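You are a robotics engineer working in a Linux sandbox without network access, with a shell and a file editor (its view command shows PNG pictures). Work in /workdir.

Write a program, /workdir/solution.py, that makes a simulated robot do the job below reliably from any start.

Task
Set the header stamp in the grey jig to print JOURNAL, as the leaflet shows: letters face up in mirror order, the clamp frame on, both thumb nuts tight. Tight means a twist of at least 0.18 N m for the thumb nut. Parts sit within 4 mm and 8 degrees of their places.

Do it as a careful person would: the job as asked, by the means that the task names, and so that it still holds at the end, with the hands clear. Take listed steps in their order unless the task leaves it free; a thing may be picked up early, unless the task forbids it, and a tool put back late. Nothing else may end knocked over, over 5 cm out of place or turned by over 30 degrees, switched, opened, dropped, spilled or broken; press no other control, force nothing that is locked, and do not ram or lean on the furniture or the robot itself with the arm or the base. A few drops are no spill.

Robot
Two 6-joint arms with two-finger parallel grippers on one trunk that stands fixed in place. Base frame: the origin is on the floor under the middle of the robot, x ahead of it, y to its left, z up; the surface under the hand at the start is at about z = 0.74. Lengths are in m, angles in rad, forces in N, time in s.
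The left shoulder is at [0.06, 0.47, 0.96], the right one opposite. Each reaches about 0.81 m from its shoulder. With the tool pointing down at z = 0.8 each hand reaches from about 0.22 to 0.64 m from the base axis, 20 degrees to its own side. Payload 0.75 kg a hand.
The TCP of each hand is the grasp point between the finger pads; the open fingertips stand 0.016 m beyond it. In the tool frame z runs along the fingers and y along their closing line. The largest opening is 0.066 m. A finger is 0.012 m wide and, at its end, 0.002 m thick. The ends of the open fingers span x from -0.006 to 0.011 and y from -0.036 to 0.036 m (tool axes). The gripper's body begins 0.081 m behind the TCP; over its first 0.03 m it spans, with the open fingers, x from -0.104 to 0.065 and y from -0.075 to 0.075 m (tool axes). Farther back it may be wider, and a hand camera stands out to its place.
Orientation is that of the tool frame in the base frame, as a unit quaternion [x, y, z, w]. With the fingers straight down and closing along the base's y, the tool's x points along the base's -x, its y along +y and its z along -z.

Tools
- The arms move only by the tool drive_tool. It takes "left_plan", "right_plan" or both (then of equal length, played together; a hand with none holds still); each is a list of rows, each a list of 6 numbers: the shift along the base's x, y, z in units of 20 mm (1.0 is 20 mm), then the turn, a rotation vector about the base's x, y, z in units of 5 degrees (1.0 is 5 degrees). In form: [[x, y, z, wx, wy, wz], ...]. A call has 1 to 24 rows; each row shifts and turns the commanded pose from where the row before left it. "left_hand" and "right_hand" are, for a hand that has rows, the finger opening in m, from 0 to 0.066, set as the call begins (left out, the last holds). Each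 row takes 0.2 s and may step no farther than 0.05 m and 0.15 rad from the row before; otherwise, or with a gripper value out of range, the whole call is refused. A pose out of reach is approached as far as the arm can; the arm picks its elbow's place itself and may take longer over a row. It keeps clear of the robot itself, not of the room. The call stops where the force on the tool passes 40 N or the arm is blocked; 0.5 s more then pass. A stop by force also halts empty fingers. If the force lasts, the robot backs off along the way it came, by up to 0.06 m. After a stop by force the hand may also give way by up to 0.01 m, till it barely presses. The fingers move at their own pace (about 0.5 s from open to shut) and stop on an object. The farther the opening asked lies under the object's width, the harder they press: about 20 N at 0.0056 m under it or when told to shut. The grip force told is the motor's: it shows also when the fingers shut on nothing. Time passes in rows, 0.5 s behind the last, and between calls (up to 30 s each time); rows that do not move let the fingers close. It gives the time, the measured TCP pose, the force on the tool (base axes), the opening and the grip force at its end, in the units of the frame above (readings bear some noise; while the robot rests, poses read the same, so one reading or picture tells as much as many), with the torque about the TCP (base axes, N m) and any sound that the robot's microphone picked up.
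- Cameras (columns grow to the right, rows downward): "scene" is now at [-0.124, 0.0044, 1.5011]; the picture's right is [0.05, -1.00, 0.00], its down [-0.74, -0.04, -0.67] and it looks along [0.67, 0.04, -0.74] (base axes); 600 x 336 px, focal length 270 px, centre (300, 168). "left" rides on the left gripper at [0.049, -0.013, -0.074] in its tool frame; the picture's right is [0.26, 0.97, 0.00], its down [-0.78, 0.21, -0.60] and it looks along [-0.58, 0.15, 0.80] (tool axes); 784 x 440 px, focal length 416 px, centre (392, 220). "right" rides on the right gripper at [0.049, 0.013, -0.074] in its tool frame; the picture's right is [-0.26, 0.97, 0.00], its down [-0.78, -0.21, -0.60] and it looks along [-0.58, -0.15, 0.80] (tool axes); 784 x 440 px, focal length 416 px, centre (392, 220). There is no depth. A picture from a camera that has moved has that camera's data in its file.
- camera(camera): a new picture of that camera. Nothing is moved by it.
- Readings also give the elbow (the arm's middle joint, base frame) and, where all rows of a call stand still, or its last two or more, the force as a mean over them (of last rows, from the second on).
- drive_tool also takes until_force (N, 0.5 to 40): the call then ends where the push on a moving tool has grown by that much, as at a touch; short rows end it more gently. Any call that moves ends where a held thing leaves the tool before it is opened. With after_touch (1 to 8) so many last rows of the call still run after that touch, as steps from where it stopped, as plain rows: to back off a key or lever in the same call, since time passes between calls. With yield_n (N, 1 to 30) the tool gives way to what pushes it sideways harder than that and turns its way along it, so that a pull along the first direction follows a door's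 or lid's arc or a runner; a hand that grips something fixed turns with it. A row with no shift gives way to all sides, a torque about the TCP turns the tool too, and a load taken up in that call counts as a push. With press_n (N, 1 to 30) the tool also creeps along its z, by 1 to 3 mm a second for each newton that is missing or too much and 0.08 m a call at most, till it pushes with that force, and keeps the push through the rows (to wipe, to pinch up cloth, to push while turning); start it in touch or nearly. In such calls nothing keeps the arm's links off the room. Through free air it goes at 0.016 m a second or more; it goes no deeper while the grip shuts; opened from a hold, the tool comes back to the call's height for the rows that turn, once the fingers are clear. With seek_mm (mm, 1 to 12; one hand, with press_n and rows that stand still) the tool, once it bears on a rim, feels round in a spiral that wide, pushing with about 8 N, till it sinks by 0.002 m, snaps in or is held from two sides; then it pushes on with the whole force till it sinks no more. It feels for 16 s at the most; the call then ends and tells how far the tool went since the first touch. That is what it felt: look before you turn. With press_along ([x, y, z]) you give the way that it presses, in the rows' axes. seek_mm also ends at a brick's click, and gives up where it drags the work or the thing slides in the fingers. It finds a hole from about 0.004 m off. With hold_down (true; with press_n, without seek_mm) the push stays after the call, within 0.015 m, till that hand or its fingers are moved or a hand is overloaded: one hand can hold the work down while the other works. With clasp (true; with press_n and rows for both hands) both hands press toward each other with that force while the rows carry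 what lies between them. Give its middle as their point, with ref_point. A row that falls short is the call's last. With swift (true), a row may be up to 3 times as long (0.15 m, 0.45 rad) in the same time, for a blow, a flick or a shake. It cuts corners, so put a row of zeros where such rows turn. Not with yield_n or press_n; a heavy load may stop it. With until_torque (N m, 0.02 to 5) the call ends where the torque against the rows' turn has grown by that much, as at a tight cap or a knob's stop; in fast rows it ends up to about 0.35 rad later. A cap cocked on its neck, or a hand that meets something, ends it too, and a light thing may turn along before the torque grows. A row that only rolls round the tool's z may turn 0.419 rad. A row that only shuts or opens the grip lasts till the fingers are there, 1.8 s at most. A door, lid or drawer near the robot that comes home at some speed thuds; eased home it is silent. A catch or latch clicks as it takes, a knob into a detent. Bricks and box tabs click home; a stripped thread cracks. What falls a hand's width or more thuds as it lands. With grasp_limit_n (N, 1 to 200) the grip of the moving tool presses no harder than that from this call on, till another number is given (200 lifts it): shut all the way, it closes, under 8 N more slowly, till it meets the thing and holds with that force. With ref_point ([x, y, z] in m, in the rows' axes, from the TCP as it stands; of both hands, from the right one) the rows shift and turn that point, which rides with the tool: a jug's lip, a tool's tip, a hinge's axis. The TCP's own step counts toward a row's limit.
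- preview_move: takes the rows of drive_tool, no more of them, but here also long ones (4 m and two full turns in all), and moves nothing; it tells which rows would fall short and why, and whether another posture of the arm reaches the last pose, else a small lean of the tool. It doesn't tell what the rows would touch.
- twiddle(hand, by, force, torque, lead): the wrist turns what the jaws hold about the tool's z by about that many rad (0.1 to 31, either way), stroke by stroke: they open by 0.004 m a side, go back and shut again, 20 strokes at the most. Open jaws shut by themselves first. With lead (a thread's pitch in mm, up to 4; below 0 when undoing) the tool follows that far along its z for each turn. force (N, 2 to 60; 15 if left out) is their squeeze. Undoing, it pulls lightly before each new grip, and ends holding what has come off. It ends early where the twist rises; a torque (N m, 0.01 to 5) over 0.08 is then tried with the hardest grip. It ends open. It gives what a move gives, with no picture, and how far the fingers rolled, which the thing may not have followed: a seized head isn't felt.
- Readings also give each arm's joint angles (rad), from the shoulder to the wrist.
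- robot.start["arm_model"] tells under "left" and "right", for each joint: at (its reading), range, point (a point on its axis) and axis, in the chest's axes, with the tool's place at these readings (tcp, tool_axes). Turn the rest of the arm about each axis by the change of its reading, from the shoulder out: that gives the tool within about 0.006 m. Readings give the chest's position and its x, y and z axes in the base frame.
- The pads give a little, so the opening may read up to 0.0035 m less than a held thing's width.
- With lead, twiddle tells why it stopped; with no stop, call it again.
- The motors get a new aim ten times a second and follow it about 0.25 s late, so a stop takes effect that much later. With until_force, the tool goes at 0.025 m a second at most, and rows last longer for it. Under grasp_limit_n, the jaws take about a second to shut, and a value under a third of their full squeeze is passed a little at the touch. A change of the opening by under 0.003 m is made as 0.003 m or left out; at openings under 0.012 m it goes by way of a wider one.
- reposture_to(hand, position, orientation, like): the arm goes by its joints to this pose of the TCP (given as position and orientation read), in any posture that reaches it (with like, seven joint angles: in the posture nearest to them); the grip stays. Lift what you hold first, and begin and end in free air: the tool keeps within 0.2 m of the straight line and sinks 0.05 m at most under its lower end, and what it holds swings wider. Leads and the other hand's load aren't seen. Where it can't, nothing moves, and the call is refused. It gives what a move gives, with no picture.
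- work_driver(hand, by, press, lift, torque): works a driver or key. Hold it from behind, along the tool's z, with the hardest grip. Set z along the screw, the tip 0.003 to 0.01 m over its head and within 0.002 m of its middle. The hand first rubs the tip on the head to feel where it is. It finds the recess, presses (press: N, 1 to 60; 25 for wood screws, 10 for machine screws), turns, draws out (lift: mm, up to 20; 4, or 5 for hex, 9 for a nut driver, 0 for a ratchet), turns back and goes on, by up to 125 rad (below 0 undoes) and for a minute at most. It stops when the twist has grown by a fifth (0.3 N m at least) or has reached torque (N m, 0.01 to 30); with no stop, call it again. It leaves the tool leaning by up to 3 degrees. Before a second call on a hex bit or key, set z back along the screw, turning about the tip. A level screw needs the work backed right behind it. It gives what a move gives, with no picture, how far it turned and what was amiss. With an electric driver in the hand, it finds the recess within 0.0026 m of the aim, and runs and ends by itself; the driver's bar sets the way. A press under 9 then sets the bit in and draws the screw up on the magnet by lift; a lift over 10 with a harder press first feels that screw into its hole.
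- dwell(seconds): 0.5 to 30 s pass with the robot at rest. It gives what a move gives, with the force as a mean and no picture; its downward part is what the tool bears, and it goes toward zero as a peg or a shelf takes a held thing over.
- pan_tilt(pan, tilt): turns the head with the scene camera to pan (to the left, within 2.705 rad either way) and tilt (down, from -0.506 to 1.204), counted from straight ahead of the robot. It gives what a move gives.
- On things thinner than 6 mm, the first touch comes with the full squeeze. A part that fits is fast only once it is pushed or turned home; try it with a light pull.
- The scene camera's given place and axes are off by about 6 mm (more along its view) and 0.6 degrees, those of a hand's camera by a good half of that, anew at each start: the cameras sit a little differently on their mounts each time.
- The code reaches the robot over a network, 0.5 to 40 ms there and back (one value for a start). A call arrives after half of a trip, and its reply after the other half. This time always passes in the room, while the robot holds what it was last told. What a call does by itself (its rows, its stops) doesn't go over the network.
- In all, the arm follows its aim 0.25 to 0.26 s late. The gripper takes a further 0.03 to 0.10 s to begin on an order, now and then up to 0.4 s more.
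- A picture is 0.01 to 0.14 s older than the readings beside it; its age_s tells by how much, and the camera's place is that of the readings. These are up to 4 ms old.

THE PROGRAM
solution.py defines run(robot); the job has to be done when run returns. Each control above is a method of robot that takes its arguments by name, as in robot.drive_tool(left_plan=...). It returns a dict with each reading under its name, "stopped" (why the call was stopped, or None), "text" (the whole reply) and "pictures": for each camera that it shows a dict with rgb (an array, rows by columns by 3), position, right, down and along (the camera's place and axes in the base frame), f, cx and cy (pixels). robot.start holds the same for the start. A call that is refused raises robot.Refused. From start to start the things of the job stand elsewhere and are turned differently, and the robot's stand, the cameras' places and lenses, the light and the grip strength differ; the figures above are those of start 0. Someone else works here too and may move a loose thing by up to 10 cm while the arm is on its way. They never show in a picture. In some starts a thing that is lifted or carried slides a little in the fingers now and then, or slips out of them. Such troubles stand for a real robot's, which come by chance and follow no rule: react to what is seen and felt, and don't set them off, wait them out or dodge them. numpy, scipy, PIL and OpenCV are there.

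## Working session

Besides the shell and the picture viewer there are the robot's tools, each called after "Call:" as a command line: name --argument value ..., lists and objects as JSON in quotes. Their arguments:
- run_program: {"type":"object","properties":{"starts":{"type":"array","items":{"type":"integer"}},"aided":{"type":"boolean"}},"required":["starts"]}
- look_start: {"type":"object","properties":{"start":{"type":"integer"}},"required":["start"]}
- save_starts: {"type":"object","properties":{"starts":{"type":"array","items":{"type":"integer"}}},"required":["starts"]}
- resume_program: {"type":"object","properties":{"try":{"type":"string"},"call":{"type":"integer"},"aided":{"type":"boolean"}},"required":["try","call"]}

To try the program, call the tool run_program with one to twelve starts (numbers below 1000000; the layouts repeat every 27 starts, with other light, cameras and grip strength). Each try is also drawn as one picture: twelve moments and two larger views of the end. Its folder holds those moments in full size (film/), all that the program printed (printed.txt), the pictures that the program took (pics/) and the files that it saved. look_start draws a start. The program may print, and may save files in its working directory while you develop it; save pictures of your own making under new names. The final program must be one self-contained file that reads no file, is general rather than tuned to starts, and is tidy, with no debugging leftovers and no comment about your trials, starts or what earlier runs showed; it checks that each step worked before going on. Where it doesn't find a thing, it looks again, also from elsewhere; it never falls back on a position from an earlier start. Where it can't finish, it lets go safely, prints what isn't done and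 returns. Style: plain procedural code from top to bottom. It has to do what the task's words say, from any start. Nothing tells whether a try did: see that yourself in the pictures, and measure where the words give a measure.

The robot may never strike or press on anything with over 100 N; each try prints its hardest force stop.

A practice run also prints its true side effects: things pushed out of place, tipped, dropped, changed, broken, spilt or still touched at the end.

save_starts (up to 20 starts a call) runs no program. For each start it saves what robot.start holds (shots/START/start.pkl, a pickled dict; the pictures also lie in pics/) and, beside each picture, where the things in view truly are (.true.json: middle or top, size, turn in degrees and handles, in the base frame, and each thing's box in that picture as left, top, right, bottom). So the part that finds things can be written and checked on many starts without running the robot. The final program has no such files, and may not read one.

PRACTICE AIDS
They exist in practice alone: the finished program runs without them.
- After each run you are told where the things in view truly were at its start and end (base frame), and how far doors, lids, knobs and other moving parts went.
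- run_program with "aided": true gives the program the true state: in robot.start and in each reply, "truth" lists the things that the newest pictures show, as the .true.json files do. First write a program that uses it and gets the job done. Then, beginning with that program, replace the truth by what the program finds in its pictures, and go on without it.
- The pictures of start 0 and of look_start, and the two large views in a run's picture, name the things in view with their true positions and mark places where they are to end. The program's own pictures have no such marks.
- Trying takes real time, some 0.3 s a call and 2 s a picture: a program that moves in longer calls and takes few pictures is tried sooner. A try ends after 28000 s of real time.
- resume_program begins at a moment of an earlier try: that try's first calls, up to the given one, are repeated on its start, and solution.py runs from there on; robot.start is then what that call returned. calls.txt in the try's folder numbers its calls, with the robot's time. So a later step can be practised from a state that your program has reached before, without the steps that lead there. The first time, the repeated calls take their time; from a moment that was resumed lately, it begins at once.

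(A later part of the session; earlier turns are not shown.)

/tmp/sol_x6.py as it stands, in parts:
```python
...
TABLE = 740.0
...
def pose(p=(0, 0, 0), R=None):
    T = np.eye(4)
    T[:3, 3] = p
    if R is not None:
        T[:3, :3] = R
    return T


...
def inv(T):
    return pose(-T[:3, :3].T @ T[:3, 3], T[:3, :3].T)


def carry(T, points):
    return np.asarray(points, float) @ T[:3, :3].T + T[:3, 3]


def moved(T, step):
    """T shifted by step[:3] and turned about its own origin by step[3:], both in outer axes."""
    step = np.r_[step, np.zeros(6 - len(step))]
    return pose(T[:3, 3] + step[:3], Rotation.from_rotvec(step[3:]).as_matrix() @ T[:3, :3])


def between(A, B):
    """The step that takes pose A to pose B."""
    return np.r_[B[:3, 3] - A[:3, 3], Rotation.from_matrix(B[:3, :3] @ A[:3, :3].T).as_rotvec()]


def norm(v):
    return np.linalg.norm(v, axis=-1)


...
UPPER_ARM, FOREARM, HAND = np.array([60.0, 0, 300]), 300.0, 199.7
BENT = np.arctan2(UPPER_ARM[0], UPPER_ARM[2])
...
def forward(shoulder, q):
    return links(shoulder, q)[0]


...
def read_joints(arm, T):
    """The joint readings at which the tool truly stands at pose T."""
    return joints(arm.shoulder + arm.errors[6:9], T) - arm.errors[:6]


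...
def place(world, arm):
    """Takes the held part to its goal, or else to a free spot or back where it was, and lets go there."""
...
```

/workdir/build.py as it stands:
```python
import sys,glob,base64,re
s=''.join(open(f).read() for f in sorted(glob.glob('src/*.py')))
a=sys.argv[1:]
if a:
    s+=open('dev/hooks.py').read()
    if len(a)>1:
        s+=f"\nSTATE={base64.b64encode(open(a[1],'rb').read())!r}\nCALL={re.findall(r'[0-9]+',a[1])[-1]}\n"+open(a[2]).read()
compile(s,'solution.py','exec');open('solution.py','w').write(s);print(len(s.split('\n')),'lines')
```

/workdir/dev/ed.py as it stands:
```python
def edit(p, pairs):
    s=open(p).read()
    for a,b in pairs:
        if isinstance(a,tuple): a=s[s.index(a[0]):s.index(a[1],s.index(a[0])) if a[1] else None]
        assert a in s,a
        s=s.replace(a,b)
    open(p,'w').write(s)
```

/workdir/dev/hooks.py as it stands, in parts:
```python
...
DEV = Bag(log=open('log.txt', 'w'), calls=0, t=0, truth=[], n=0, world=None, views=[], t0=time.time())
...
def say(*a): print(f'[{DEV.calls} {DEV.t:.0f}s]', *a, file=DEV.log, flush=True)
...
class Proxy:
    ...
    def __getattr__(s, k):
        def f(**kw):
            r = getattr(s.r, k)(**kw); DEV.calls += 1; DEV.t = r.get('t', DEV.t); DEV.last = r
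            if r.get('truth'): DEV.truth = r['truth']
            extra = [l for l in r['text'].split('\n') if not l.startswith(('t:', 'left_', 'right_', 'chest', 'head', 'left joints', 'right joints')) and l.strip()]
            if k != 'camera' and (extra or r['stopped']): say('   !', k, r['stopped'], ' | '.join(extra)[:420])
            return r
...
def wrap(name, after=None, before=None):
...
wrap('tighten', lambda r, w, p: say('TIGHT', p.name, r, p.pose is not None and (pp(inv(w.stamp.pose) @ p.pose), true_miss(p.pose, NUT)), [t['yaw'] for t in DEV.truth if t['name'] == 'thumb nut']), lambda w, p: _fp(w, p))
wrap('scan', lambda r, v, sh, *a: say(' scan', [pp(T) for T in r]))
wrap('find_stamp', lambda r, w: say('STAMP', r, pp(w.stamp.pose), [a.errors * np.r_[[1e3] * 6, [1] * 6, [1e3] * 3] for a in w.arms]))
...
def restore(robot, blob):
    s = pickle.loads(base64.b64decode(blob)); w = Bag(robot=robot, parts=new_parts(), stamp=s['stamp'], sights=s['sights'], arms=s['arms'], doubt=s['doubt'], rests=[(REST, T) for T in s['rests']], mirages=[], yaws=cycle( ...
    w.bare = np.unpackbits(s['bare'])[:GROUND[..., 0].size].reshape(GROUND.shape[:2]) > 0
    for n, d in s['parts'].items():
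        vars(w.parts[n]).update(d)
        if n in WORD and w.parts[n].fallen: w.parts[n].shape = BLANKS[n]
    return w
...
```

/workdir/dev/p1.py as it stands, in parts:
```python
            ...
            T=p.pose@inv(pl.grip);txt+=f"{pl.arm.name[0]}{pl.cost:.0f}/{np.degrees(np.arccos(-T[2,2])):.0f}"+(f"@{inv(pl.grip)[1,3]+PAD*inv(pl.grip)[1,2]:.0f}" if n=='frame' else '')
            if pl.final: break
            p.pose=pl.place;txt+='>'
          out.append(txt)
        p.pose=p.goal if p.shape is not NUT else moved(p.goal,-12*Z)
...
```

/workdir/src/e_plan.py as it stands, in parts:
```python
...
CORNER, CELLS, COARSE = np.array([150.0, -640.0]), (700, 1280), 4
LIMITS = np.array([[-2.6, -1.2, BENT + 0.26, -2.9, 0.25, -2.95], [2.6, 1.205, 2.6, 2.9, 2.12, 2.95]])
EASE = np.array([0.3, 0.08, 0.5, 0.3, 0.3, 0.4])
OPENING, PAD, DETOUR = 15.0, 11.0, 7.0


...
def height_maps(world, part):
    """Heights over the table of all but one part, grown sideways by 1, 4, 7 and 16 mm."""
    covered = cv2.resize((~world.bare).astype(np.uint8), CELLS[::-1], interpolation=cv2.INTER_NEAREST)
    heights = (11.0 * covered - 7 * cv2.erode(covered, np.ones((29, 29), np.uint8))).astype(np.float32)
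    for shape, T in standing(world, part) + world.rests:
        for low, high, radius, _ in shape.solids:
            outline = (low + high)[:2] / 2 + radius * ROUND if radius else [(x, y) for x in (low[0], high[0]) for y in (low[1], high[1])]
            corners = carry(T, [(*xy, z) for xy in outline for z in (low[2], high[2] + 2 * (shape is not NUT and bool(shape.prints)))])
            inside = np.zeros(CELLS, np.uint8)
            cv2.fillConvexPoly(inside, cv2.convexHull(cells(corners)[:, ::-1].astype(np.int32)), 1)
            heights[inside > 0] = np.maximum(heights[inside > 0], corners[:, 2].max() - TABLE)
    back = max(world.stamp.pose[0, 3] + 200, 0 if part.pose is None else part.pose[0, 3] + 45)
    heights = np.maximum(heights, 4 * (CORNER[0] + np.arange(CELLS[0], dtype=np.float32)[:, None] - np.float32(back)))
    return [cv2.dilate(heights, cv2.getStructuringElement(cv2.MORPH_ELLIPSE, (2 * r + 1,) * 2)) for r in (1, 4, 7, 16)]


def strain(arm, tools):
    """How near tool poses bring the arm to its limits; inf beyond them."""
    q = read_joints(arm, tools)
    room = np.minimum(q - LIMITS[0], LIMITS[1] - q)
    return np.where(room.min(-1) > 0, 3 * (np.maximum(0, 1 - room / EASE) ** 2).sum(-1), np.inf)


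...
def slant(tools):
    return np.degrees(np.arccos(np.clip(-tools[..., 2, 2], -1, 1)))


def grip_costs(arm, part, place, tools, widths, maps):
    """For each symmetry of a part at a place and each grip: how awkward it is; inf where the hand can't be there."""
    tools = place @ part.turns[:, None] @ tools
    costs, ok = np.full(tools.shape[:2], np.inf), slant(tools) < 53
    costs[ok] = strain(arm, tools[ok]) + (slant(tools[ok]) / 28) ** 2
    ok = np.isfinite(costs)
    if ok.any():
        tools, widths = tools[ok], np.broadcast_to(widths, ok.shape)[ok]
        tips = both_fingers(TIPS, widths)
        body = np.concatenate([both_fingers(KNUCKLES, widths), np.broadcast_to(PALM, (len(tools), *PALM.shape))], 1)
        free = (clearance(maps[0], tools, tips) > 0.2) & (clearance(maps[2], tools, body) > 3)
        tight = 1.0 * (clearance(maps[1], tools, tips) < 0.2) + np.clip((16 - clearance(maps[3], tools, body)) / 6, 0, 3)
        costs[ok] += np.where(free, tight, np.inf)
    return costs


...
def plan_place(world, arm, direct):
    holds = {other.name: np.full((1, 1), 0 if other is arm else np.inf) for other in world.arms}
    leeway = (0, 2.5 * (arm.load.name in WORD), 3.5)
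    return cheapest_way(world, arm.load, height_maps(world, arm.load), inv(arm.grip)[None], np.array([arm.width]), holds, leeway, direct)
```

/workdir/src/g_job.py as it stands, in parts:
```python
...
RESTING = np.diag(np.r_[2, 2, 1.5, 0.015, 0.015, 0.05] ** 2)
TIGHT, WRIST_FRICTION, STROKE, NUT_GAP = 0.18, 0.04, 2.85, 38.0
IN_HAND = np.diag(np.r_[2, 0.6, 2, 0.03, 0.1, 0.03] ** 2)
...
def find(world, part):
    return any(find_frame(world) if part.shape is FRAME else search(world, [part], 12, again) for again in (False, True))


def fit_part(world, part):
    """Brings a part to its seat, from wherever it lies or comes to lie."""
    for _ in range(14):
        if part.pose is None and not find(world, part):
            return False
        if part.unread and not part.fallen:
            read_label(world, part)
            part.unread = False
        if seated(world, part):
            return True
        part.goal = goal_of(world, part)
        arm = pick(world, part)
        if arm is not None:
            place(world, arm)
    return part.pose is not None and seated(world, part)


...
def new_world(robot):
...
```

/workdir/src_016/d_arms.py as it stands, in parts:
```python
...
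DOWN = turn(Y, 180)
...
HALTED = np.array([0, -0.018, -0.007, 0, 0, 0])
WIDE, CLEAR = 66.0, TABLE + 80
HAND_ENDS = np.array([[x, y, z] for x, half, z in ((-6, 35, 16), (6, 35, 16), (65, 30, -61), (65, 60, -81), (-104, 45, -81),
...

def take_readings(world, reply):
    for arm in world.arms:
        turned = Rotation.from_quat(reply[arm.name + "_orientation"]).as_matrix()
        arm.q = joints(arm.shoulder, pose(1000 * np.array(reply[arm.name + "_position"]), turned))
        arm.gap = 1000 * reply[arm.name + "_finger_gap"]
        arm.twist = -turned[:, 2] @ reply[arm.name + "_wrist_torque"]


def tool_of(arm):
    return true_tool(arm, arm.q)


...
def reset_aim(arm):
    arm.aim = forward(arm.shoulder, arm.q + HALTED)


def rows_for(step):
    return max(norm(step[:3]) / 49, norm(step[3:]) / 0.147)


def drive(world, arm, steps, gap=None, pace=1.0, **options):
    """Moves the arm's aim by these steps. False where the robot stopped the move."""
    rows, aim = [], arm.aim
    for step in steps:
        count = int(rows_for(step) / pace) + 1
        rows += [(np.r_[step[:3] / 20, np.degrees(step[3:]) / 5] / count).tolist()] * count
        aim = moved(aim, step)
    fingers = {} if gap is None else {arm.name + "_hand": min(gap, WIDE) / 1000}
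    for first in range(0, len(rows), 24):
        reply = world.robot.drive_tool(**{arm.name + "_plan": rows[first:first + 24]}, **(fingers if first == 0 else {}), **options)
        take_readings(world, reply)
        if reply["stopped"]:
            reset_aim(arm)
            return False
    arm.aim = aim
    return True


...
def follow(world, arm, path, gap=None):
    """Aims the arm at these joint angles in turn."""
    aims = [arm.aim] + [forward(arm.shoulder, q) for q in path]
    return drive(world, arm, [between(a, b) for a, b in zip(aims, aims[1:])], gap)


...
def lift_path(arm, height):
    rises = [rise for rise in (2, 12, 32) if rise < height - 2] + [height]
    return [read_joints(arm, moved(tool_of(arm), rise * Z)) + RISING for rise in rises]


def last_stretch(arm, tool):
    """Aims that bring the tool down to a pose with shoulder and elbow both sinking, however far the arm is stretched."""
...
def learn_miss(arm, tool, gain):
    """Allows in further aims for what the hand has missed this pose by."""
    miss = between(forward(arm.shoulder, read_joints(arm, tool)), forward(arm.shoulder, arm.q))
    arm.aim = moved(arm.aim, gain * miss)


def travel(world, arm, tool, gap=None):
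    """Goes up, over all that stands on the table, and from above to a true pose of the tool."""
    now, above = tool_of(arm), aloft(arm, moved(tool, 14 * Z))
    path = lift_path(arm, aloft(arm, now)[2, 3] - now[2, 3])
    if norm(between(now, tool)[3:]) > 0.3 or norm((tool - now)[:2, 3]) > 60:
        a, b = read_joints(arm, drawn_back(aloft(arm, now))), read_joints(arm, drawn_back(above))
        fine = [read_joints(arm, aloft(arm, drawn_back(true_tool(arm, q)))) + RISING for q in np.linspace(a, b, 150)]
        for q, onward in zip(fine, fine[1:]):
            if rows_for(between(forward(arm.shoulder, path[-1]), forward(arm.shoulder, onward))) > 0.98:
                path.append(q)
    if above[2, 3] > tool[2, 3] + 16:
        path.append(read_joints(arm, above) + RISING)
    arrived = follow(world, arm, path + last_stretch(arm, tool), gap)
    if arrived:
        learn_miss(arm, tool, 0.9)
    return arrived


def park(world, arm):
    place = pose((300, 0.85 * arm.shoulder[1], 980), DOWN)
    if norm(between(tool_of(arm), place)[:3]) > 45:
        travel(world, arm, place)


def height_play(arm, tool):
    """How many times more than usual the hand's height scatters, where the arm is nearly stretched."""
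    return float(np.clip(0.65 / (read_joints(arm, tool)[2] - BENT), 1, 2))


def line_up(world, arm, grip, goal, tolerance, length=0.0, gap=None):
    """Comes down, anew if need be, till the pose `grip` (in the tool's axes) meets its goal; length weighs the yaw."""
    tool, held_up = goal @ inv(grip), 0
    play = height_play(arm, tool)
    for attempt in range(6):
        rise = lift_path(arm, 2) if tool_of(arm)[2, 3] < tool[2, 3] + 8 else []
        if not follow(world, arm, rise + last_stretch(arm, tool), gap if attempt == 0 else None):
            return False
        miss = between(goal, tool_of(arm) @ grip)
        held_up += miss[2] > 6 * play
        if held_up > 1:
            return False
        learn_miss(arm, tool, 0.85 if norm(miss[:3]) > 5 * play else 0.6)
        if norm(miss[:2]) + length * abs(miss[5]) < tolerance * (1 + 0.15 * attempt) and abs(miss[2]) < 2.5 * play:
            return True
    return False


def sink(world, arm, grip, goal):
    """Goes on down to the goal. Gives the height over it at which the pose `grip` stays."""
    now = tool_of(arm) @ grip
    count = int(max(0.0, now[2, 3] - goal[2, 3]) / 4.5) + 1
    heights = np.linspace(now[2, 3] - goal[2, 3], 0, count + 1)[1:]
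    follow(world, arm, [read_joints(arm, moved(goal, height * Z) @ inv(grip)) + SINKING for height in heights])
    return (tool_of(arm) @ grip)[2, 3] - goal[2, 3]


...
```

```bash
cd /workdir && cp -r src src_021 && cat > /tmp/e1.py <<'EOF'
exec(open('dev/ed.py').read())
edit('src/d_arms.py',[
("WIDE, CLEAR = 66.0, TABLE + 80","WIDE, CLEAR, REACH = 66.0, TABLE + 80, 600.5"),
("""        arm.gap = 1000""","""        arm.straight = reply[arm.name + "_joint angles"][3] < BENT + 0.08
        arm.gap = 1000"""),
("    arm.aim = forward(arm.shoulder, arm.q + HALTED)\n","    arm.aim, arm.miss = forward(arm.shoulder, arm.q + HALTED), np.zeros(6)\n"),
('''def rows_for(step):''','''def bend_elbow(world, arm):
    """Brings back an elbow that has reached its straight position, from which rows don't lead back."""
    q = arm.q + [0, -0.3, 0.45, 0, -0.15, 0]
    T = forward(arm.shoulder, q)
    take_readings(world, world.robot.reposture_to(hand=arm.name, position=(T[:3, 3] / 1000).tolist(), like=np.insert(q, 2, 0).tolist(),
                                                  orientation=Rotation.from_matrix(T[:3, :3]).as_quat().tolist()))


def within_reach(arm, aim):
    outward = carry(aim, -HAND * Z) - arm.shoulder
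    return moved(aim, min(0.0, REACH / norm(outward) - 1) * outward)


def rows_for(step):'''),
('False where the robot stopped the move."""','False where the robot stopped the move or fell short of it."""'),
('''        if reply["stopped"]:
            reset_aim(arm)''','''        if reply["stopped"] or "out of reach" in reply["text"] or arm.straight:
            if arm.straight:
                bend_elbow(world, arm)
            reset_aim(arm)'''),
("[forward(arm.shoulder, q) for q in path]\n","[within_reach(arm, moved(forward(arm.shoulder, q), -arm.miss)) for q in path]\n"),
('''    miss = between(forward(arm.shoulder, read_joints(arm, tool)), forward(arm.shoulder, arm.q))
    arm.aim = moved(arm.aim, gain * miss)
''','''    arm.miss = arm.miss + gain * between(forward(arm.shoulder, read_joints(arm, tool)), forward(arm.shoulder, arm.q))
'''),
(('def travel(world','    now, above = tool_of'),'''def way_to(arm, tool):
    """Aims that lead up, over all that stands on the table, and from above to a true pose of the tool."""
'''),
(('    arrived = follow(','def park('),'''    return path + last_stretch(arm, tool)


def travel(world, arm, tool, gap=None):
    arrived = any(follow(world, arm, way_to(arm, tool), gap) for _ in range(2))
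    if arrived:
        learn_miss(arm, tool, 0.9)
        arm.aim, arm.miss = moved(arm.aim, 0.15 * arm.miss), 0.85 * arm.miss
    return arrived


'''),
(('    tool, held_up = goal @ inv(grip), 0','def sink('),'''    tool, first_miss, heights = goal @ inv(grip), arm.miss, []
    play = height_play(arm, tool)
    for attempt in range(6):
        rise = lift_path(arm, 2) if tool_of(arm)[2, 3] < tool[2, 3] + 8 else []
        if not follow(world, arm, rise + last_stretch(arm, tool), gap if attempt == 0 else None):
            return False
        miss = between(goal, tool_of(arm) @ grip)
        heights.append(miss[2] / play)
        if sum(height > 6 for height in heights) > 1 or len(heights) > 3 and min(heights[-4:]) > 2:
            arm.miss = first_miss
            return False
        learn_miss(arm, tool, 0.85 if norm(miss[:3]) > 5 * play else 0.6)
        if norm(miss[:2]) + length * abs(miss[5]) < tolerance * (1 + 0.15 * attempt) and abs(miss[2]) < 2.5 * play:
            return True
    return False


'''),
])
edit('src/e_plan.py',[
("BENT + 0.26, -2.9","BENT + 0.33, -2.9"),
("EASE = np.array([0.3, 0.08, 0.5, 0.3, 0.3, 0.4])","EASE, DREAD = np.array([0.3, 0.08, 0.45, 0.3, 0.3, 0.4]), np.array([3, 3, 5, 3, 3, 3])"),
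("3 * (np.maximum(0, 1 - room / EASE) ** 2).sum(-1)","np.maximum(0, 1 - room / EASE) ** 2 @ DREAD"),
("    back = max(world.stamp","    heights[:int(TRUNK[0] - CORNER[0])] = TRUNK[1] - TABLE\n    back = max(world.stamp"),
("OPENING, PAD, DETOUR = 15.0, 11.0, 7.0","OPENING, PAD, DETOUR = 15.0, 11.0, 7.0\nTRUNK = (205.0, 845.0)  # its front and its top"),
('"""Heights over the table of all but one part,','"""Heights over the table of all but one part, the robot\'s trunk included,'),
])
edit('dev/p1.py',[("""            if pl.final: break
""","""            if pl.final:
                G=pl.place@inv(pl.grip);txt+=f"(e{read_joints(pl.arm,T)[2]-BENT:.2f},{read_joints(pl.arm,G)[2]-BENT:.2f}/{slant(G):.0f})";break
""")])
EOF
python3 /tmp/e1.py; (python3 dev/p1.py $(seq 0 13) > /tmp/o1 2>&1 &); python3 dev/p1.py $(seq 14 26) > /tmp/o2; sleep 8; cat /tmp/o1 /tmp/o2
```

```text
/workdir/dev/p1.py:27: RuntimeWarning: invalid value encountered in arccos
  T=p.pose@inv(pl.grip);txt+=f"{pl.arm.name[0]}{pl.cost:.0f}/{np.degrees(np.arccos(-T[2,2])):.0f}"+(f"@{inv(pl.grip)[1,3]+PAD*inv(pl.grip)[1,2]:.0f}" if n=='frame' else '')
0 J:l7/0>r0/0(e0.82,0.75/0) O:r1/5(e1.71,0.76/5) U:r2/5(e1.46,0.64/5) R:r3/10(e1.87,0.65/10) N:l4/20(e1.45,0.62/20) A:l3/15(e1.78,0.61/15) L:l3/15(e1.53,0.71/15) f:r15/24@-82>r2/9@-10(e1.09,0.17/9) f:l7/10>r0/nan(e0.82,0.97/0) s:r5/26(e1.71,0.17/26) 12s
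1 J:l5/25(e1.43,0.61/25) O:r3/15(e1.85,0.67/15) U:r5/15(e1.64,0.52/15) R:r8/15(e1.98,0.35/15) N:l2/10(e1.01,0.71/10) A:l1/5(e1.42,0.70/5) L:l1/5(e1.04,0.79/5) f:r11/33@-20(e0.55,0.17/33) f:r5/28(e0.67,0.17/28) 9s
2 J:l8/0>r1/10(e0.84,0.62/10) O:r4/15(e1.38,0.62/15) U:r6/15(e1.05,0.49/15) R:r9/20(e1.54,0.48/20) N:l10/30(e1.19,0.44/30) A:l8/30(e1.62,0.58/30) L:l7/25(e1.29,0.57/25) f:r22/30@-82>r5/21@-10(e1.32,0.17/21) f:l8/22>r0/4(e0.88,0.78/4) s:l4/22(e0.60,0.42/22) 17s
3 J:l2/10(e2.13,0.58/10) O:r8/nan>l1/10(e0.70,0.71/10) U:r10/20>l2/5(e1.46,0.69/5) R:r8/10>l1/5(e1.47,0.81/5) N:l1/5(e1.86,0.89/5) A:l2/0(e2.14,0.89/0) L:l1/5(e1.89,1.04/5) f:l6/24@10(e0.54,1.16/24) f:l8/34(e0.61,0.71/34) s:l0/0(e0.87,1.13/0) 12s
4 J:l5/25(e1.84,0.61/25) O:r3/15(e1.63,0.67/15) U:r5/15(e1.32,0.52/15) R:r8/15(e1.68,0.35/15) N:l2/10(e1.51,0.71/10) A:l1/5(e1.82,0.70/5) L:l1/5(e1.54,0.79/5) f:l15/36@40(e0.52,1.22/36) f:r2/16(e0.67,0.88/16) s:r10/30>l0/0(e1.18,0.92/0) 8s
5 J:l0/0(e1.99,0.68/0) O:r8/0>l1/0(e0.78,0.80/0) U:r8/5>l1/0(e1.24,0.88/0) R:r8/0>l1/5(e0.90,1.05/5) N:l1/5(e1.86,1.11/5) A:l2/0(e2.13,1.10/0) L:l1/5(e1.97,1.22/5) f:l3/12@10(e0.57,1.18/12) f:l1/10(e1.11,0.17/10) s:r10/34>l0/0(e1.18,1.30/0) 16s
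6 J:l5/25(e1.67,0.61/25) O:r3/15(e1.33,0.67/15) U:r5/15(e0.96,0.52/15) R:r8/15(e1.42,0.35/15) N:l2/10(e1.30,0.71/10) A:l1/5(e1.65,0.70/5) L:l1/5(e1.34,0.79/5) f:l7/21@20(e0.50,0.95/21) f:l6/28(e0.98,0.17/28) 9s
7 J:l5/25(e2.01,0.61/25) O:r3/15(e1.75,0.67/15) U:r5/15(e1.50,0.52/15) R:r8/15(e1.87,0.35/15) N:l2/10(e1.70,0.71/10) A:l1/5(e1.99,0.70/5) L:l1/5(e1.72,0.79/5) f:r15/21@-82>l2/9@-10(e1.10,0.17/9) f:l6/28(e1.03,0.17/28) s:r7/0>l0/1(e0.78,0.89/1) 15s
8 J:l5/25(e1.94,0.61/25) O:r3/15(e1.74,0.67/15) U:r5/15(e1.46,0.52/15) R:r8/15(e1.82,0.35/15) N:l2/10(e1.65,0.71/10) A:l1/5(e1.94,0.70/5) L:l1/5(e1.66,0.79/5) f:l11/27@40(e0.51,0.17/27) f:r1/12(e0.71,1.03/12) s:l0/6(e0.70,0.97/6) 12s
9 J:l8/0>r1/10(e0.84,0.62/10) O:r4/15(e1.50,0.62/15) U:r6/15(e1.16,0.49/15) R:r9/20(e1.58,0.48/20) N:l10/30(e1.15,0.44/30) A:l8/30(e1.58,0.58/30) L:l7/25(e1.24,0.57/25) f:r21/27@-82>r5/21@10(e1.27,0.62/21) f:l8/20>r0/4(e0.88,0.78/4) s:r12/40(e0.60,0.65/40) 21s
10 J:l5/25(e1.68,0.61/25) O:r3/15(e0.98,0.67/15) U:r13/15>l3/15(e1.10,0.61/15) R:r8/15(e1.10,0.35/15) N:l2/10(e1.28,0.71/10) A:l1/5(e1.64,0.70/5) L:l1/5(e1.35,0.79/5) f:l16/30@82>l2/9@10(e1.02,0.64/9) f:l6/28(e1.04,0.17/28) s:l5/20(e0.65,1.27/20) 16s
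11 J:l0/5(e2.05,0.79/5) O:r8/0>l1/0(e0.78,0.80/0) U:r8/0>l1/0(e0.76,0.88/0) R:r8/0>l1/5(e0.90,1.05/5) N:l1/5(e1.78,1.11/5) A:l1/0(e2.03,1.11/0) L:l1/5(e1.75,1.22/5) f:l5/15@10(e0.50,1.22/15) f:l1/10(e1.41,0.17/10) s:r11/36>l0/0(e1.18,1.30/0) 21s
12 J:l5/25(e1.70,0.61/25) O:r3/15(e1.51,0.67/15) U:r5/15(e1.30,0.52/15) R:r8/15(e1.69,0.35/15) N:l2/10(e1.30,0.71/10) A:l1/5(e1.64,0.70/5) L:l1/5(e1.41,0.79/5) f:r13/33@-40(e0.54,1.04/33) f:l7/32(e0.60,0.17/32) s:r8/20>l0/0(e1.18,0.92/0) 12s
14 J:l11/0>r4/20(e1.06,0.52/20) O:r11/25(e1.58,0.48/25) U:r15/0>l8/30(e1.32,0.57/30) R:r13/0>l6/25(e1.26,0.57/25) N:l5/20(e1.60,0.57/20) A:l4/15(e1.88,0.57/15) L:l3/15(e1.70,0.66/15) f:r23/33@-82>l5/21@10(e1.23,0.55/21) f:l8/2>r1/10(e1.08,0.17/10) s:l9/36(e0.62,1.27/36) 20s
15 J:l5/25(e1.76,0.62/25) O:r3/15(e1.49,0.67/15) U:r5/15(e1.24,0.52/15) R:r8/15(e1.65,0.35/15) N:l2/10(e1.39,0.71/10) A:l1/5(e1.73,0.70/5) L:l1/5(e1.45,0.79/5) f:l16/33@82>l2/9@10(e1.15,0.64/9) f:l6/28(e1.31,0.17/28) 7s
16 J:l7/0>r0/0(e1.08,1.01/0) O:r1/0(e1.67,0.92/0) U:r1/0(e1.45,0.85/0) R:r2/0(e1.82,0.75/0) N:l9/0>r2/0(e1.09,0.64/0) A:l9/0>r2/5(e1.04,0.64/5) L:l8/20(e1.90,0.47/20) f:r5/18@-10(e0.51,0.17/18) f:l8/14>r0/0(e0.82,1.17/0) s:r3/22(e0.71,0.84/22) 16s
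17 J:l7/0>r0/0(e0.82,0.75/0) O:r1/5(e1.64,0.76/5) U:r2/5(e1.35,0.64/5) R:r3/10(e1.75,0.65/10) N:l4/20(e1.22,0.62/20) A:l3/15(e1.55,0.61/15) L:l3/15(e1.35,0.71/15) f:r8/27@-20(e0.54,0.17/27) f:r1/6(e2.08,0.81/6) 8s
18 J:l7/0>r0/0(e1.00,0.75/0) O:r1/5(e1.42,0.76/5) U:r2/5(e1.10,0.64/5) R:r3/10(e1.58,0.65/10) N:l4/20(e0.83,0.62/20) A:l3/15(e1.19,0.61/15) L:l3/15(e0.75,0.71/15) f:r16/18@-82>r2/9@10(e1.76,0.71/9) f:r2/16(e0.67,0.42/16) s:l0/6(e0.73,0.46/6) 8s
19 J:l5/25(e1.72,0.61/25) O:r3/15(e1.89,0.67/15) U:r5/15(e1.68,0.52/15) R:r9/15(e2.02,0.35/15) N:l2/10(e1.32,0.71/10) A:l1/5(e1.67,0.70/5) L:l1/5(e1.41,0.79/5) f:l9/30@20(e0.57,1.08/30) f:l6/28(e0.90,0.17/28) s:l13/40(e0.57,1.26/40) 10s
20 J:l11/nan>r4/20(e1.06,0.52/20) N:l5/20(e0.95,0.57/20) A:l4/15(e1.37,0.57/15) L:l3/15(e0.98,0.66/15) f:l18/24@82>l5/21@-10(e1.16,0.17/21) f:l8/0>r1/10(e0.82,0.64/10) 11s
21 J:r3/20(e0.64,1.28/20) O:r1/0(e1.57,0.92/0) U:r1/0(e1.24,0.85/0) R:r2/0(e1.57,0.75/0) N:l9/0>r2/0(e1.09,0.64/0) A:l8/25(e1.95,0.48/25) L:l6/25(e1.74,0.61/25) f:r11/30@-20(e0.46,0.17/30) f:l7/0>r0/0(e1.09,1.17/0) s:r3/18(e0.74,0.17/18) 15s
22 J:l7/0>r0/0(e0.82,1.01/0) O:r1/nan(e1.41,0.92/0) U:r1/nan(e1.03,0.85/0) R:r2/nan(e1.41,0.75/0) N:l9/0>r2/5(e0.81,0.76/5) A:l8/25(e1.96,0.48/25) L:l6/25(e1.74,0.61/25) f:r4/18@-10(e0.66,0.17/18) f:l7/10>r0/0(e0.82,1.17/0) s:r2/16(e1.62,0.17/16) 19s
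23 J:l7/0>r0/0(e0.82,0.75/0) O:r1/5(e1.31,0.76/5) U:r2/5(e0.97,0.64/5) R:r3/10(e1.49,0.65/10) N:l4/20(e1.22,0.62/20) A:l3/15(e1.58,0.61/15) L:l3/15(e1.33,0.71/15) f:r7/24@-20(e0.55,0.17/24) f:l7/1>r0/0(e0.82,0.97/0) s:r5/26(e1.59,0.17/26) 15s
24 J:l5/25(e1.79,0.61/25) O:r3/15(e0.98,0.67/15) U:r12/15(e0.41,0.52/15) R:r8/15(e1.12,0.35/15) N:l2/10(e1.42,0.71/10) A:l1/5(e1.74,0.70/5) L:l1/5(e1.52,0.79/5) f:r14/36@-40(e0.55,1.08/36) f:r0/2(e1.09,0.62/2) s:r7/0>l0/1(e0.78,0.89/1) 16s
25 J:l8/0>r1/10(e1.04,0.67/10) O:r3/15(e1.81,0.67/15) U:r5/15(e1.57,0.52/15) R:r8/15(e1.93,0.35/15) N:l2/10(e1.80,0.71/10) A:l1/5(e2.02,0.70/5) L:l1/5(e1.91,0.79/5) f:l12/30@40(e0.55,0.17/30) f:l8/32(e0.57,0.17/32) s:r8/14>l0/1(e0.78,0.95/1) 16s
26 J:r0/5(e0.70,1.40/5) O:r1/nan(e1.92,1.30/0) U:r1/nan(e1.64,1.25/0) R:r1/5(e1.93,1.13/5) N:r5/15(e0.56,1.32/15) A:r5/15(e0.54,1.27/15) L:l9/15>r1/5(e1.11,0.93/5) f:r1/3@0(e0.68,1.24/3) f:r2/16(e0.67,1.14/16) s:r0/0(e1.03,0.79/0) 13s/workdir/dev/p1.py:27: RuntimeWarning: invalid value encountered in arccos
  T=p.pose@inv(pl.grip);txt+=f"{pl.arm.name[0]}{pl.cost:.0f}/{np.degrees(np.arccos(-T[2,2])):.0f}"+(f"@{inv(pl.grip)[1,3]+PAD*inv(pl.grip)[1,2]:.0f}" if n=='frame' else '')
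```

```bash
cd /workdir && cat > /tmp/e1.py <<'EOF'
exec(open('dev/ed.py').read())
edit('src/e_plan.py',[
("costs[ok] = strain(arm, tools[ok]) + ","costs[ok] = np.maximum(strain(arm, tools[ok]), strain(arm, pose(28 * Z) @ tools[ok])) + "),
])
edit('dev/p1.py',[("G=pl.place@inv(pl.grip);","a=pl.arm;a.load,a.grip,a.width=p,pl.grip,pl.width;p2=plan_place(w,a,True);a.load=None;txt+='' if p2.final else '!!';G=p2.place@inv(pl.grip);"),("np.degrees(np.arccos(-T[2,2]))","slant(T)")])
EOF
python3 /tmp/e1.py; (python3 dev/p1.py 0 1 2 3 4 5 7 8 9 10 > /tmp/o1 2>&1 &); python3 dev/p1.py 11 14 15 16 18 20 21 22 24 26 > /tmp/o2; sleep 8; cat /tmp/o1 /tmp/o2
```

```text
0 J:l7/5>r0/0(e0.82,0.75/0) O:r1/5(e1.71,0.76/5) U:r2/5(e1.46,0.64/5) R:r3/10(e1.87,0.65/10) N:l4/20(e1.45,0.62/20) A:l3/15(e1.78,0.61/15) L:l3/15(e1.53,0.71/15) f:r15/24@-82>r2/9@-10(e1.09,0.71/9) f:l7/10>r0/0(e0.82,0.97/0) s:r5/26(e1.71,0.62/26) 26s
1 J:l5/25(e1.43,0.61/25) O:r4/15(e1.85,0.67/15) U:r6/15(e1.64,0.52/15) R:r9/20(e2.02,0.51/20) N:l2/10(e1.01,0.71/10) A:l1/5(e1.42,0.70/5) L:l1/5(e1.04,0.79/5) f:r11/33@-20(e0.55,0.95/33) f:r5/28(e0.67,1.31/28) 18s
2 J:l9/0>r2/10(e0.84,0.62/10) O:r4/15(e1.38,0.62/15) U:r6/15(e1.05,0.49/15) R:r9/25(e1.57,0.61/25) N:l11/30(e1.19,0.44/30) A:l8/30(e1.62,0.58/30) L:l7/25(e1.29,0.57/25) f:r22/30@-82>r5/21@-10(e1.32,0.62/21) f:l8/22>r0/4(e0.88,0.78/4) s:l4/22(e0.60,0.85/22) 33s
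3 J:l3/15(e2.14,0.71/15) O:r9/0>l2/10(e0.70,0.71/10) U:r10/20>l2/10(e1.54,0.82/10) R:r8/10>l1/5(e1.47,0.81/5) N:l1/5(e1.86,0.89/5) A:l2/0(e2.14,0.89/0) L:l1/5(e1.89,1.04/5) f:l6/24@10(e0.54,1.16/24) f:l8/34(e0.61,0.84/34) s:l0/0(e0.87,1.13/0) 25s
4 J:l5/25(e1.84,0.61/25) O:r3/15(e1.63,0.67/15) U:r6/15(e1.32,0.52/15) R:r9/20(e1.69,0.51/20) N:l2/10(e1.51,0.71/10) A:l1/5(e1.82,0.70/5) L:l1/5(e1.54,0.79/5) f:l15/36@40(e0.52,1.22/36) f:r2/16(e0.67,0.88/16) s:r10/30>l0/0(e1.18,0.92/0) 19s
5 J:l0/5(e2.04,0.79/5) O:r8/0>l1/0(e0.78,0.80/0) U:r8/5>l1/0(e1.24,0.88/0) R:r8/0>l1/5(e0.90,1.05/5) N:l1/5(e1.86,1.11/5) A:l2/0(e2.13,1.10/0) L:l1/5(e1.97,1.22/5) f:l3/15@10(e0.63,1.22/15) f:l1/10(e1.11,0.74/10) s:r10/34>l0/0(e1.18,1.30/0) 19s
7 J:l5/25(e2.01,0.61/25) O:r3/15(e1.75,0.67/15) U:r6/15(e1.50,0.52/15) R:r9/20(e1.90,0.51/20) N:l2/10(e1.70,0.71/10) A:l1/5(e1.99,0.70/5) L:l1/5(e1.72,0.79/5) f:r15/21@-82>l2/12@-10(e1.15,0.72/12) f:l6/28(e1.03,0.60/28) s:r7/0>l0/1(e0.78,0.95/1) 23s
8 J:l5/25(e1.94,0.61/25) O:r3/15(e1.74,0.67/15) U:r6/15(e1.46,0.52/15) R:r9/20(e1.84,0.51/20) N:l2/10(e1.65,0.71/10) A:l1/5(e1.94,0.70/5) L:l1/5(e1.66,0.79/5) f:l11/27@40(e0.51,1.12/27) f:r1/12(e0.71,1.03/12) s:l0/6(e0.70,1.04/6) 19s
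9 J:l9/0>r2/10(e0.84,0.62/10) O:r4/15(e1.50,0.62/15) U:r6/15(e1.16,0.49/15) R:r9/25(e1.59,0.61/25) N:l11/30(e1.15,0.44/30) A:l8/30(e1.58,0.58/30) L:l7/25(e1.24,0.57/25) f:r21/27@-82>r5/21@10(e1.27,0.62/21) f:l8/20>r0/4(e0.88,0.78/4) s:r12/40(e0.60,0.74/40) 37s
10 J:l5/25(e1.68,0.61/25) O:r3/15(e0.98,0.67/15) U:r13/15>l3/15(e1.10,0.61/15) R:r9/20(e1.13,0.51/20) N:l2/10(e1.28,0.71/10) A:l1/5(e1.64,0.70/5) L:l1/5(e1.35,0.79/5) f:l16/30@82>l2/12@10(e1.08,0.72/12) f:l6/28(e1.04,0.60/28) s:l5/20(e0.65,1.27/20) 27s
11 J:l0/5(e2.05,0.79/5) O:r8/0>l1/0(e0.78,0.80/0) U:r8/0>l1/0(e0.76,0.88/0) R:r8/0>l1/5(e0.90,1.05/5) N:l1/5(e1.78,1.11/5) A:l1/0(e2.03,1.11/0) L:l1/5(e1.75,1.22/5) f:l5/15@10(e0.50,1.22/15) f:l1/10(e1.41,0.74/10) s:r11/36>l0/0(e1.18,1.30/0) 29s
14 J:l12/0>r5/25(e0.79,0.65/25) O:r11/25(e1.58,0.48/25) U:r15/0>l8/30(e1.32,0.57/30) R:r14/0>l7/25(e1.26,0.57/25) N:l5/20(e1.60,0.57/20) A:l4/15(e1.88,0.57/15) L:l3/15(e1.70,0.66/15) f:r23/33@-82>l6/21@10(e1.23,0.55/21) f:l8/2>r1/12(e1.12,0.76/12) s:l9/36(e0.62,1.27/36) 37s
15 J:l5/25(e1.76,0.62/25) O:r3/15(e1.49,0.67/15) U:r6/15(e1.24,0.52/15) R:r9/20(e1.69,0.51/20) N:l2/10(e1.39,0.71/10) A:l1/5(e1.73,0.70/5) L:l1/5(e1.45,0.79/5) f:l16/33@82>l2/12@10(e1.21,0.72/12) f:l6/28(e1.31,0.60/28) 20s
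16 J:l7/0>r0/0(e1.08,1.01/0) O:r1/0(e1.67,0.92/0) U:r1/0(e1.45,0.85/0) R:r2/0(e1.82,0.75/0) N:l9/0>r2/5(e1.04,0.76/5) A:l9/0>r2/10(e0.98,0.77/10) L:l8/20(e1.90,0.47/20) f:r5/18@-10(e0.51,1.12/18) f:l8/14>r0/0(e0.82,1.17/0) s:r3/22(e0.71,0.81/22) 27s
18 J:l7/0>r0/0(e1.00,0.75/0) O:r1/5(e1.42,0.76/5) U:r2/5(e1.10,0.64/5) R:r3/10(e1.58,0.65/10) N:l4/20(e0.83,0.62/20) A:l3/15(e1.19,0.61/15) L:l3/15(e0.75,0.71/15) f:r16/21@-82>r2/9@10(e1.76,0.71/9) f:r2/16(e0.67,1.32/16) s:l0/6(e0.73,0.82/6) 17s
20 J:l12/0>r5/25(e0.79,0.65/25) N:l5/20(e0.95,0.57/20) A:l4/20(e1.38,0.68/20) L:l3/15(e0.98,0.66/15) f:l19/24@82>l6/21@-10(e1.16,0.55/21) f:l8/0>r1/12(e0.87,0.76/12) 15s
21 J:r3/20(e0.64,1.28/20) O:r1/0(e1.57,0.92/0) U:r1/0(e1.24,0.85/0) R:r2/0(e1.57,0.75/0) N:l9/0>r2/5(e1.04,0.76/5) A:l8/30(e2.00,0.63/30) L:l7/25(e1.74,0.61/25) f:r11/30@-20(e0.46,1.29/30) f:l7/0>r0/0(e1.09,1.17/0) s:r3/20(e0.79,0.69/20) 25s
22 J:l7/5>r0/0(e0.82,1.01/0) O:r1/0(e1.41,0.92/0) U:r1/0(e1.03,0.85/0) R:r2/0(e1.41,0.75/0) N:l9/0>r2/5(e0.81,0.76/5) A:l8/30(e2.00,0.63/30) L:l7/25(e1.74,0.61/25) f:r4/18@-10(e0.66,1.12/18) f:l7/10>r0/0(e0.82,1.17/0) s:r2/16(e1.62,0.66/16) 30s
24 J:l5/25(e1.79,0.61/25) O:r3/15(e0.98,0.67/15) U:r12/15(e0.41,0.52/15) R:r9/20(e1.16,0.51/20) N:l2/10(e1.42,0.71/10) A:l1/5(e1.74,0.70/5) L:l1/5(e1.52,0.79/5) f:r14/36@-40(e0.55,1.08/36) f:r0/2(e1.09,0.76/2) s:r7/0>l0/1(e0.78,0.95/1) 28s
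26 J:r0/5(e0.70,1.40/5) O:r1/0(e1.92,1.30/0) U:r1/0(e1.64,1.25/0) R:r1/5(e1.93,1.13/5) N:r5/15(e0.56,1.32/15) A:r5/15(e0.54,1.27/15) L:l9/15>r1/5(e1.11,0.93/5) f:r1/6@0(e0.74,1.28/6) f:r2/16(e0.67,1.14/16) s:r0/1(e1.04,0.81/1) 22s
```

```bash
cd /workdir && cat > /tmp/e1.py <<'EOF'
exec(open('dev/ed.py').read())
edit('src/d_arms.py',[
("def take_readings(world, reply):\n","def take_readings(world, reply):\n    world.time = reply[\"t\"]\n"),
])
edit('src/g_job.py',[
("TIGHT, WRIST_FRICTION,","PATIENCE = 2600  # s\nTIGHT, WRIST_FRICTION,"),
("        if part.pose is None and not find(world, part):\n","        if world.time > PATIENCE or part.pose is None and not find(world, part):\n"),
])
edit('dev/hooks.py',[
("'right joints')) and l.strip()]","'right joints', 'stops so far')) and l.strip()]"),
("wrap('scan',","wrap('bend_elbow', lambda r, w, a: say('   BEND', a.name, a.q))\nwrap('scan',"),
("    for n, d in s['parts'].items():\n        vars","    take_readings(w, robot.start)\n    for a in w.arms: a.miss = getattr(a, 'miss', np.zeros(6))\n    for n, d in s['parts'].items():\n        vars"),
])
EOF
python3 /tmp/e1.py; python3 build.py dev; cat >> solution.py <<'EOF'

def run(robot):
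    w = new_world(Proxy(robot)); a = w.arms[1]; global REACH
    for trial in range(3):
        REACH = 600.5
        travel(w, a, pose((480, -80, 900), DOWN)); say('q', DEV.last['right_joint angles'], a.miss)
        out = np.array([420, 390, 0]) / 573
        for k in range(5):
            ok = drive(w, a, [np.r_[7 * out + [0, 0, -5 * trial], 0, 0, 0]]); say(ok, 'q', DEV.last['right_joint angles'], tool_of(a)[:3, 3])
            if not ok: break
        travel(w, a, pose((400, -200, 900), DOWN)); say('q', DEV.last['right_joint angles'], a.miss)
        travel(w, a, pose((520, -40, 880), DOWN)); say('q', DEV.last['right_joint angles'], a.miss)
    park(w, a)
EOF
```

```text
1759 lines
```

Call:
run_program --starts '[0]' --aided true

```text
start 0: the program ran to its end; ended at 35 s after 21 calls; force stops 0; side effects: none; picture: runs/023_start0/film.png
truly, at the start (base frame, m): letter block middle [0.38, 0.144, 0.76], turned -86.0 degrees; letter block middle [0.395, -0.24, 0.76], turned -95.0 degrees; letter block middle [0.461, -0.245, 0.76], turned -95.0 degrees; letter block middle [0.391, -0.29, 0.76], turned -95.0 degrees; letter block middle [0.446, 0.148, 0.76], turned -86.0 degrees; letter block middle [0.377, 0.194, 0.76], turned -86.0 degrees; letter block middle [0.443, 0.198, 0.76], turned -86.0 degrees; clamp frame middle [0.584, -0.006, 0.758], turned -90.0 degrees; thumb nut middle [0.606, 0.24, 0.746], turned 144.0 degrees; thumb nut middle [0.385, -0.163, 0.746], turned -84.0 degrees; teal type tray middle [0.412, 0.171, 0.745], turned -86.0 degrees; header stamp block middle [0.465, -0.03, 0.772], turned -90.0 degrees; blue type tray middle [0.426, -0.267, 0.745], turned -95.0 degrees; frame rest middle [0.584, -0.006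, 0.747], turned -90.0 degrees
truly, at the end (base frame, m): letter block middle [0.38, 0.144, 0.76], turned -86.0 degrees; letter block middle [0.395, -0.24, 0.76], turned -95.0 degrees; letter block middle [0.461, -0.245, 0.76], turned -95.0 degrees; letter block middle [0.391, -0.29, 0.76], turned -95.0 degrees; letter block middle [0.446, 0.148, 0.76], turned -86.0 degrees; letter block middle [0.377, 0.194, 0.76], turned -86.0 degrees; letter block middle [0.443, 0.198, 0.76], turned -86.0 degrees; clamp frame middle [0.584, -0.006, 0.758], turned -90.0 degrees; thumb nut middle [0.606, 0.24, 0.746], turned 144.0 degrees; thumb nut middle [0.385, -0.163, 0.746], turned -84.0 degrees; fountain pen cap middle [0.428, -0.52, 0.777], turned -90.0 degrees; nib section middle [0.485, -0.52, 0.784], turned 90.0 degrees; fountain pen cap middle [0.428, -0.565, 0.777], turned -90.0 degrees; blue type tray middle [0.426, -0.267, 0.745], turned -95.0 degrees; nib section middle [0.485, -0.565, 0.784], turned 90.0 degrees; nib holder middle [0.455, -0.565, 0.767], turned -90.0 degrees
```

```bash
cd /workdir && cut -c1-220 runs/023_start0/log.txt; cat runs/023_start0/printed.txt | tail
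```

```text
[1 4s]     travel right True [480. -80. 900.] miss 1.5 -1.7 -1.1 -0.3 0.3 -0.3 gap 66.0
[1 4s] q [0.745, 0.92, 0.0, 0.639, 0.0, 1.592, 0.749] [ 1.15 -1.3  -0.84 -0.    0.   -0.  ]
[2 5s] True q [0.745, 0.969, 0.0, 0.559, 0.0, 1.628, 0.749] [485.  -78.5 894.1]
[3 6s] True q [0.745, 1.056, 0.0, 0.387, 0.0, 1.712, 0.75] [490.3 -73.6 893.6]
[4 6s]    ! drive_tool None right hand out of reach, approached as far as the arm can: row 1 (row 1: joint 2 at its end (1 is at the shoulder); short by 0.005 m and 0.0 rad)
[4 6s] False q [0.745, 1.108, 0.0, 0.283, 0.0, 1.765, 0.75] [491.18 -72.94 893.98]
[5 9s]     travel right True [ 400. -200.  900.] miss 3.0 0.7 -2.1 -0.2 0.1 -0.1 gap 66.0
[5 9s] q [0.668, 0.367, 0.0, 1.62, -0.002, 1.159, 0.67] [ 2.3   0.54 -1.61 -0.    0.   -0.  ]
[6 11s]     travel right True [520. -40. 880.] miss -28.5 -26.3 -10.0 -0.1 0.2 0.0 gap 66.0
[6 11s] q [0.752, 1.075, 0.0, 0.433, 0.002, 1.639, 0.752] [ 0.62 -0.52 -3.69 -0.    0.   -0.  ]
[7 13s]     travel right True [480. -80. 900.] miss 2.0 1.1 -2.5 -0.2 0.2 -0.1 gap 66.0
[7 13s] q [0.747, 0.932, 0.0, 0.616, 0.002, 1.599, 0.747] [ 2.06  0.4  -5.05 -0.01  0.01 -0.  ]
[8 14s] True q [0.747, 0.986, 0.0, 0.532, 0.002, 1.63, 0.747] [486.5 -75.1 891.8]
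[9 14s] True q [0.747, 1.063, 0.0, 0.401, 0.002, 1.684, 0.747] [491.1 -70.4 885.7]
[10 15s]    ! drive_tool None right hand out of reach, approached as far as the arm can: row 1 (row 1: the arm is stretched; short by 0.003 m and 0.0 rad)
[11 17s]    BEND right [ 0.75  0.83  0.82 -0.    1.55  0.75]
[11 17s] False q [0.747, 0.829, 0.0, 0.817, 0.0, 1.548, 0.747] [463.6 -96.1 896.9]
[12 19s]     travel right True [ 400. -200.  900.] miss 1.6 -0.6 11.3 1.0 -0.9 -0.0 gap 66.0
[12 19s] q [0.667, 0.328, 0.0, 1.632, 0.003, 1.159, 0.665] [ 1.22 -0.46  8.64  0.01 -0.01 -0.  ]
[13 22s]     travel right True [520. -40. 880.] miss -30.3 -28.5 -11.8 -0.5 0.5 0.1 gap 66.0
[13 22s] q [0.75, 1.059, 0.0, 0.468, 0.002, 1.627, 0.749] [-1.66 -3.05  3.65  0.01 -0.    0.  ]
[14 23s]     travel right True [480. -80. 900.] miss 1.5 1.6 -7.7 -0.7 0.7 -0.1 gap 66.0
[14 23s] q [0.749, 0.951, 0.0, 0.6, 0.0, 1.607, 0.749] [-0.27 -1.37 -2.79 -0.    0.01 -0.  ]
[15 24s] True q [0.749, 0.983, 0.0, 0.546, 0.0, 1.614, 0.749] [486.3 -73.9 889.9]
[16 25s] True q [0.749, 1.059, 0.0, 0.428, 0.0, 1.656, 0.749] [492.  -68.7 880. ]
[17 26s] True q [0.749, 1.141, 0.0, 0.298, 0.0, 1.703, 0.749] [494.83 -66.2  869.66]
[18 26s]    ! drive_tool None right hand out of reach, approached as far as the arm can: row 1 (row 1: joint 2 at its end (1 is at the shoulder); short by 0.013 m and 0.0 rad)
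[18 26s] False q [0.749, 1.143, 0.0, 0.295, 0.0, 1.703, 0.749] [495.23 -65.91 870.08]
[19 29s]     travel right True [ 400. -200.  900.] miss 1.0 0.2 -3.2 -0.1 0.3 -0.1 gap 66.0
[19 29s] q [0.668, 0.363, 0.0, 1.628, 0.002, 1.154, 0.668] [ 0.77  0.15 -2.45 -0.    0.   -0.  ]
[20 31s]     travel right True [520. -40. 880.] miss -28.1 -28.8 -13.1 -0.5 0.3 -0.2 gap 66.0
[20 31s] q [0.749, 1.075, 0.0, 0.442, 0.0, 1.637, 0.75] [-0.37 -2.76 -6.77 -0.01  0.01 -0.  ]
[21 35s]     travel right True [ 300. -400.  980.] miss 1.7 1.2 5.5 0.5 -0.6 -0.0 gap 66.0
```

```bash
cd /workdir && python3 build.py dev
```

```text
1759 lines
```

Call:
run_program --starts '[14]' --aided true

```text
start 14: the program ran to its end; ended at 1199 s after 739 calls; force stops 0; side effects: none; picture: runs/024_start14/film.png
truly, at the start (base frame, m): letter block middle [0.425, 0.204, 0.76], turned -62.0 degrees; letter block middle [0.399, -0.208, 0.76], turned -59.0 degrees; letter block middle [0.456, -0.174, 0.76], turned -59.0 degrees; letter block middle [0.425, -0.251, 0.76], turned -59.0 degrees; letter block middle [0.484, 0.234, 0.76], turned -62.0 degrees; letter block middle [0.402, 0.248, 0.76], turned -62.0 degrees; letter block middle [0.46, 0.279, 0.76], turned -62.0 degrees; clamp frame middle [0.613, -0.006, 0.758], turned -88.0 degrees; thumb nut middle [0.588, 0.264, 0.746], turned -25.0 degrees; thumb nut middle [0.68, 0.147, 0.746], turned -122.0 degrees; header stamp block middle [0.515, 0.02, 0.772], turned -90.0 degrees; teal type tray middle [0.443, 0.241, 0.745], turned -62.0 degrees; blue type tray middle [0.44, -0.213, 0.745], turned -59.0 degrees; frame rest middle [0.613, -0.006, 0.747], turned -88.0 degrees
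truly, at the end (base frame, m): letter block middle [0.515, -0.03, 0.786], turned -90.0 degrees; letter block middle [0.515, -0.014, 0.786], turned -90.0 degrees; letter block middle [0.515, 0.003, 0.786], turned -90.0 degrees; letter block middle [0.515, 0.02, 0.786], turned -90.0 degrees; letter block middle [0.515, 0.036, 0.786], turned -90.0 degrees; letter block middle [0.515, 0.053, 0.786], turned -90.0 degrees; letter block middle [0.515, 0.069, 0.786], turned -90.0 degrees; clamp frame middle [0.515, 0.02, 0.782], turned -91.0 degrees; thumb nut middle [0.515, -0.072, 0.792], turned -32.0 degrees; thumb nut middle [0.515, 0.112, 0.792], turned -119.0 degrees; fountain pen cap middle [0.478, -0.47, 0.777], turned -90.0 degrees; fountain pen cap middle [0.478, -0.515, 0.777], turned -90.0 degrees; nib section middle [0.535, -0.47, 0.784], turned 90.0 degrees; fountain pen cap middle [0.478, -0.56, 0.777], turned -90.0 degrees; teal type tray middle [0.443, 0.241, 0.745], turned -62.0 degrees; nib section middle [0.535, -0.515, 0.784], turned 90.0 degrees
JOURNAL is set, the frame is on and both nuts are tight.
```

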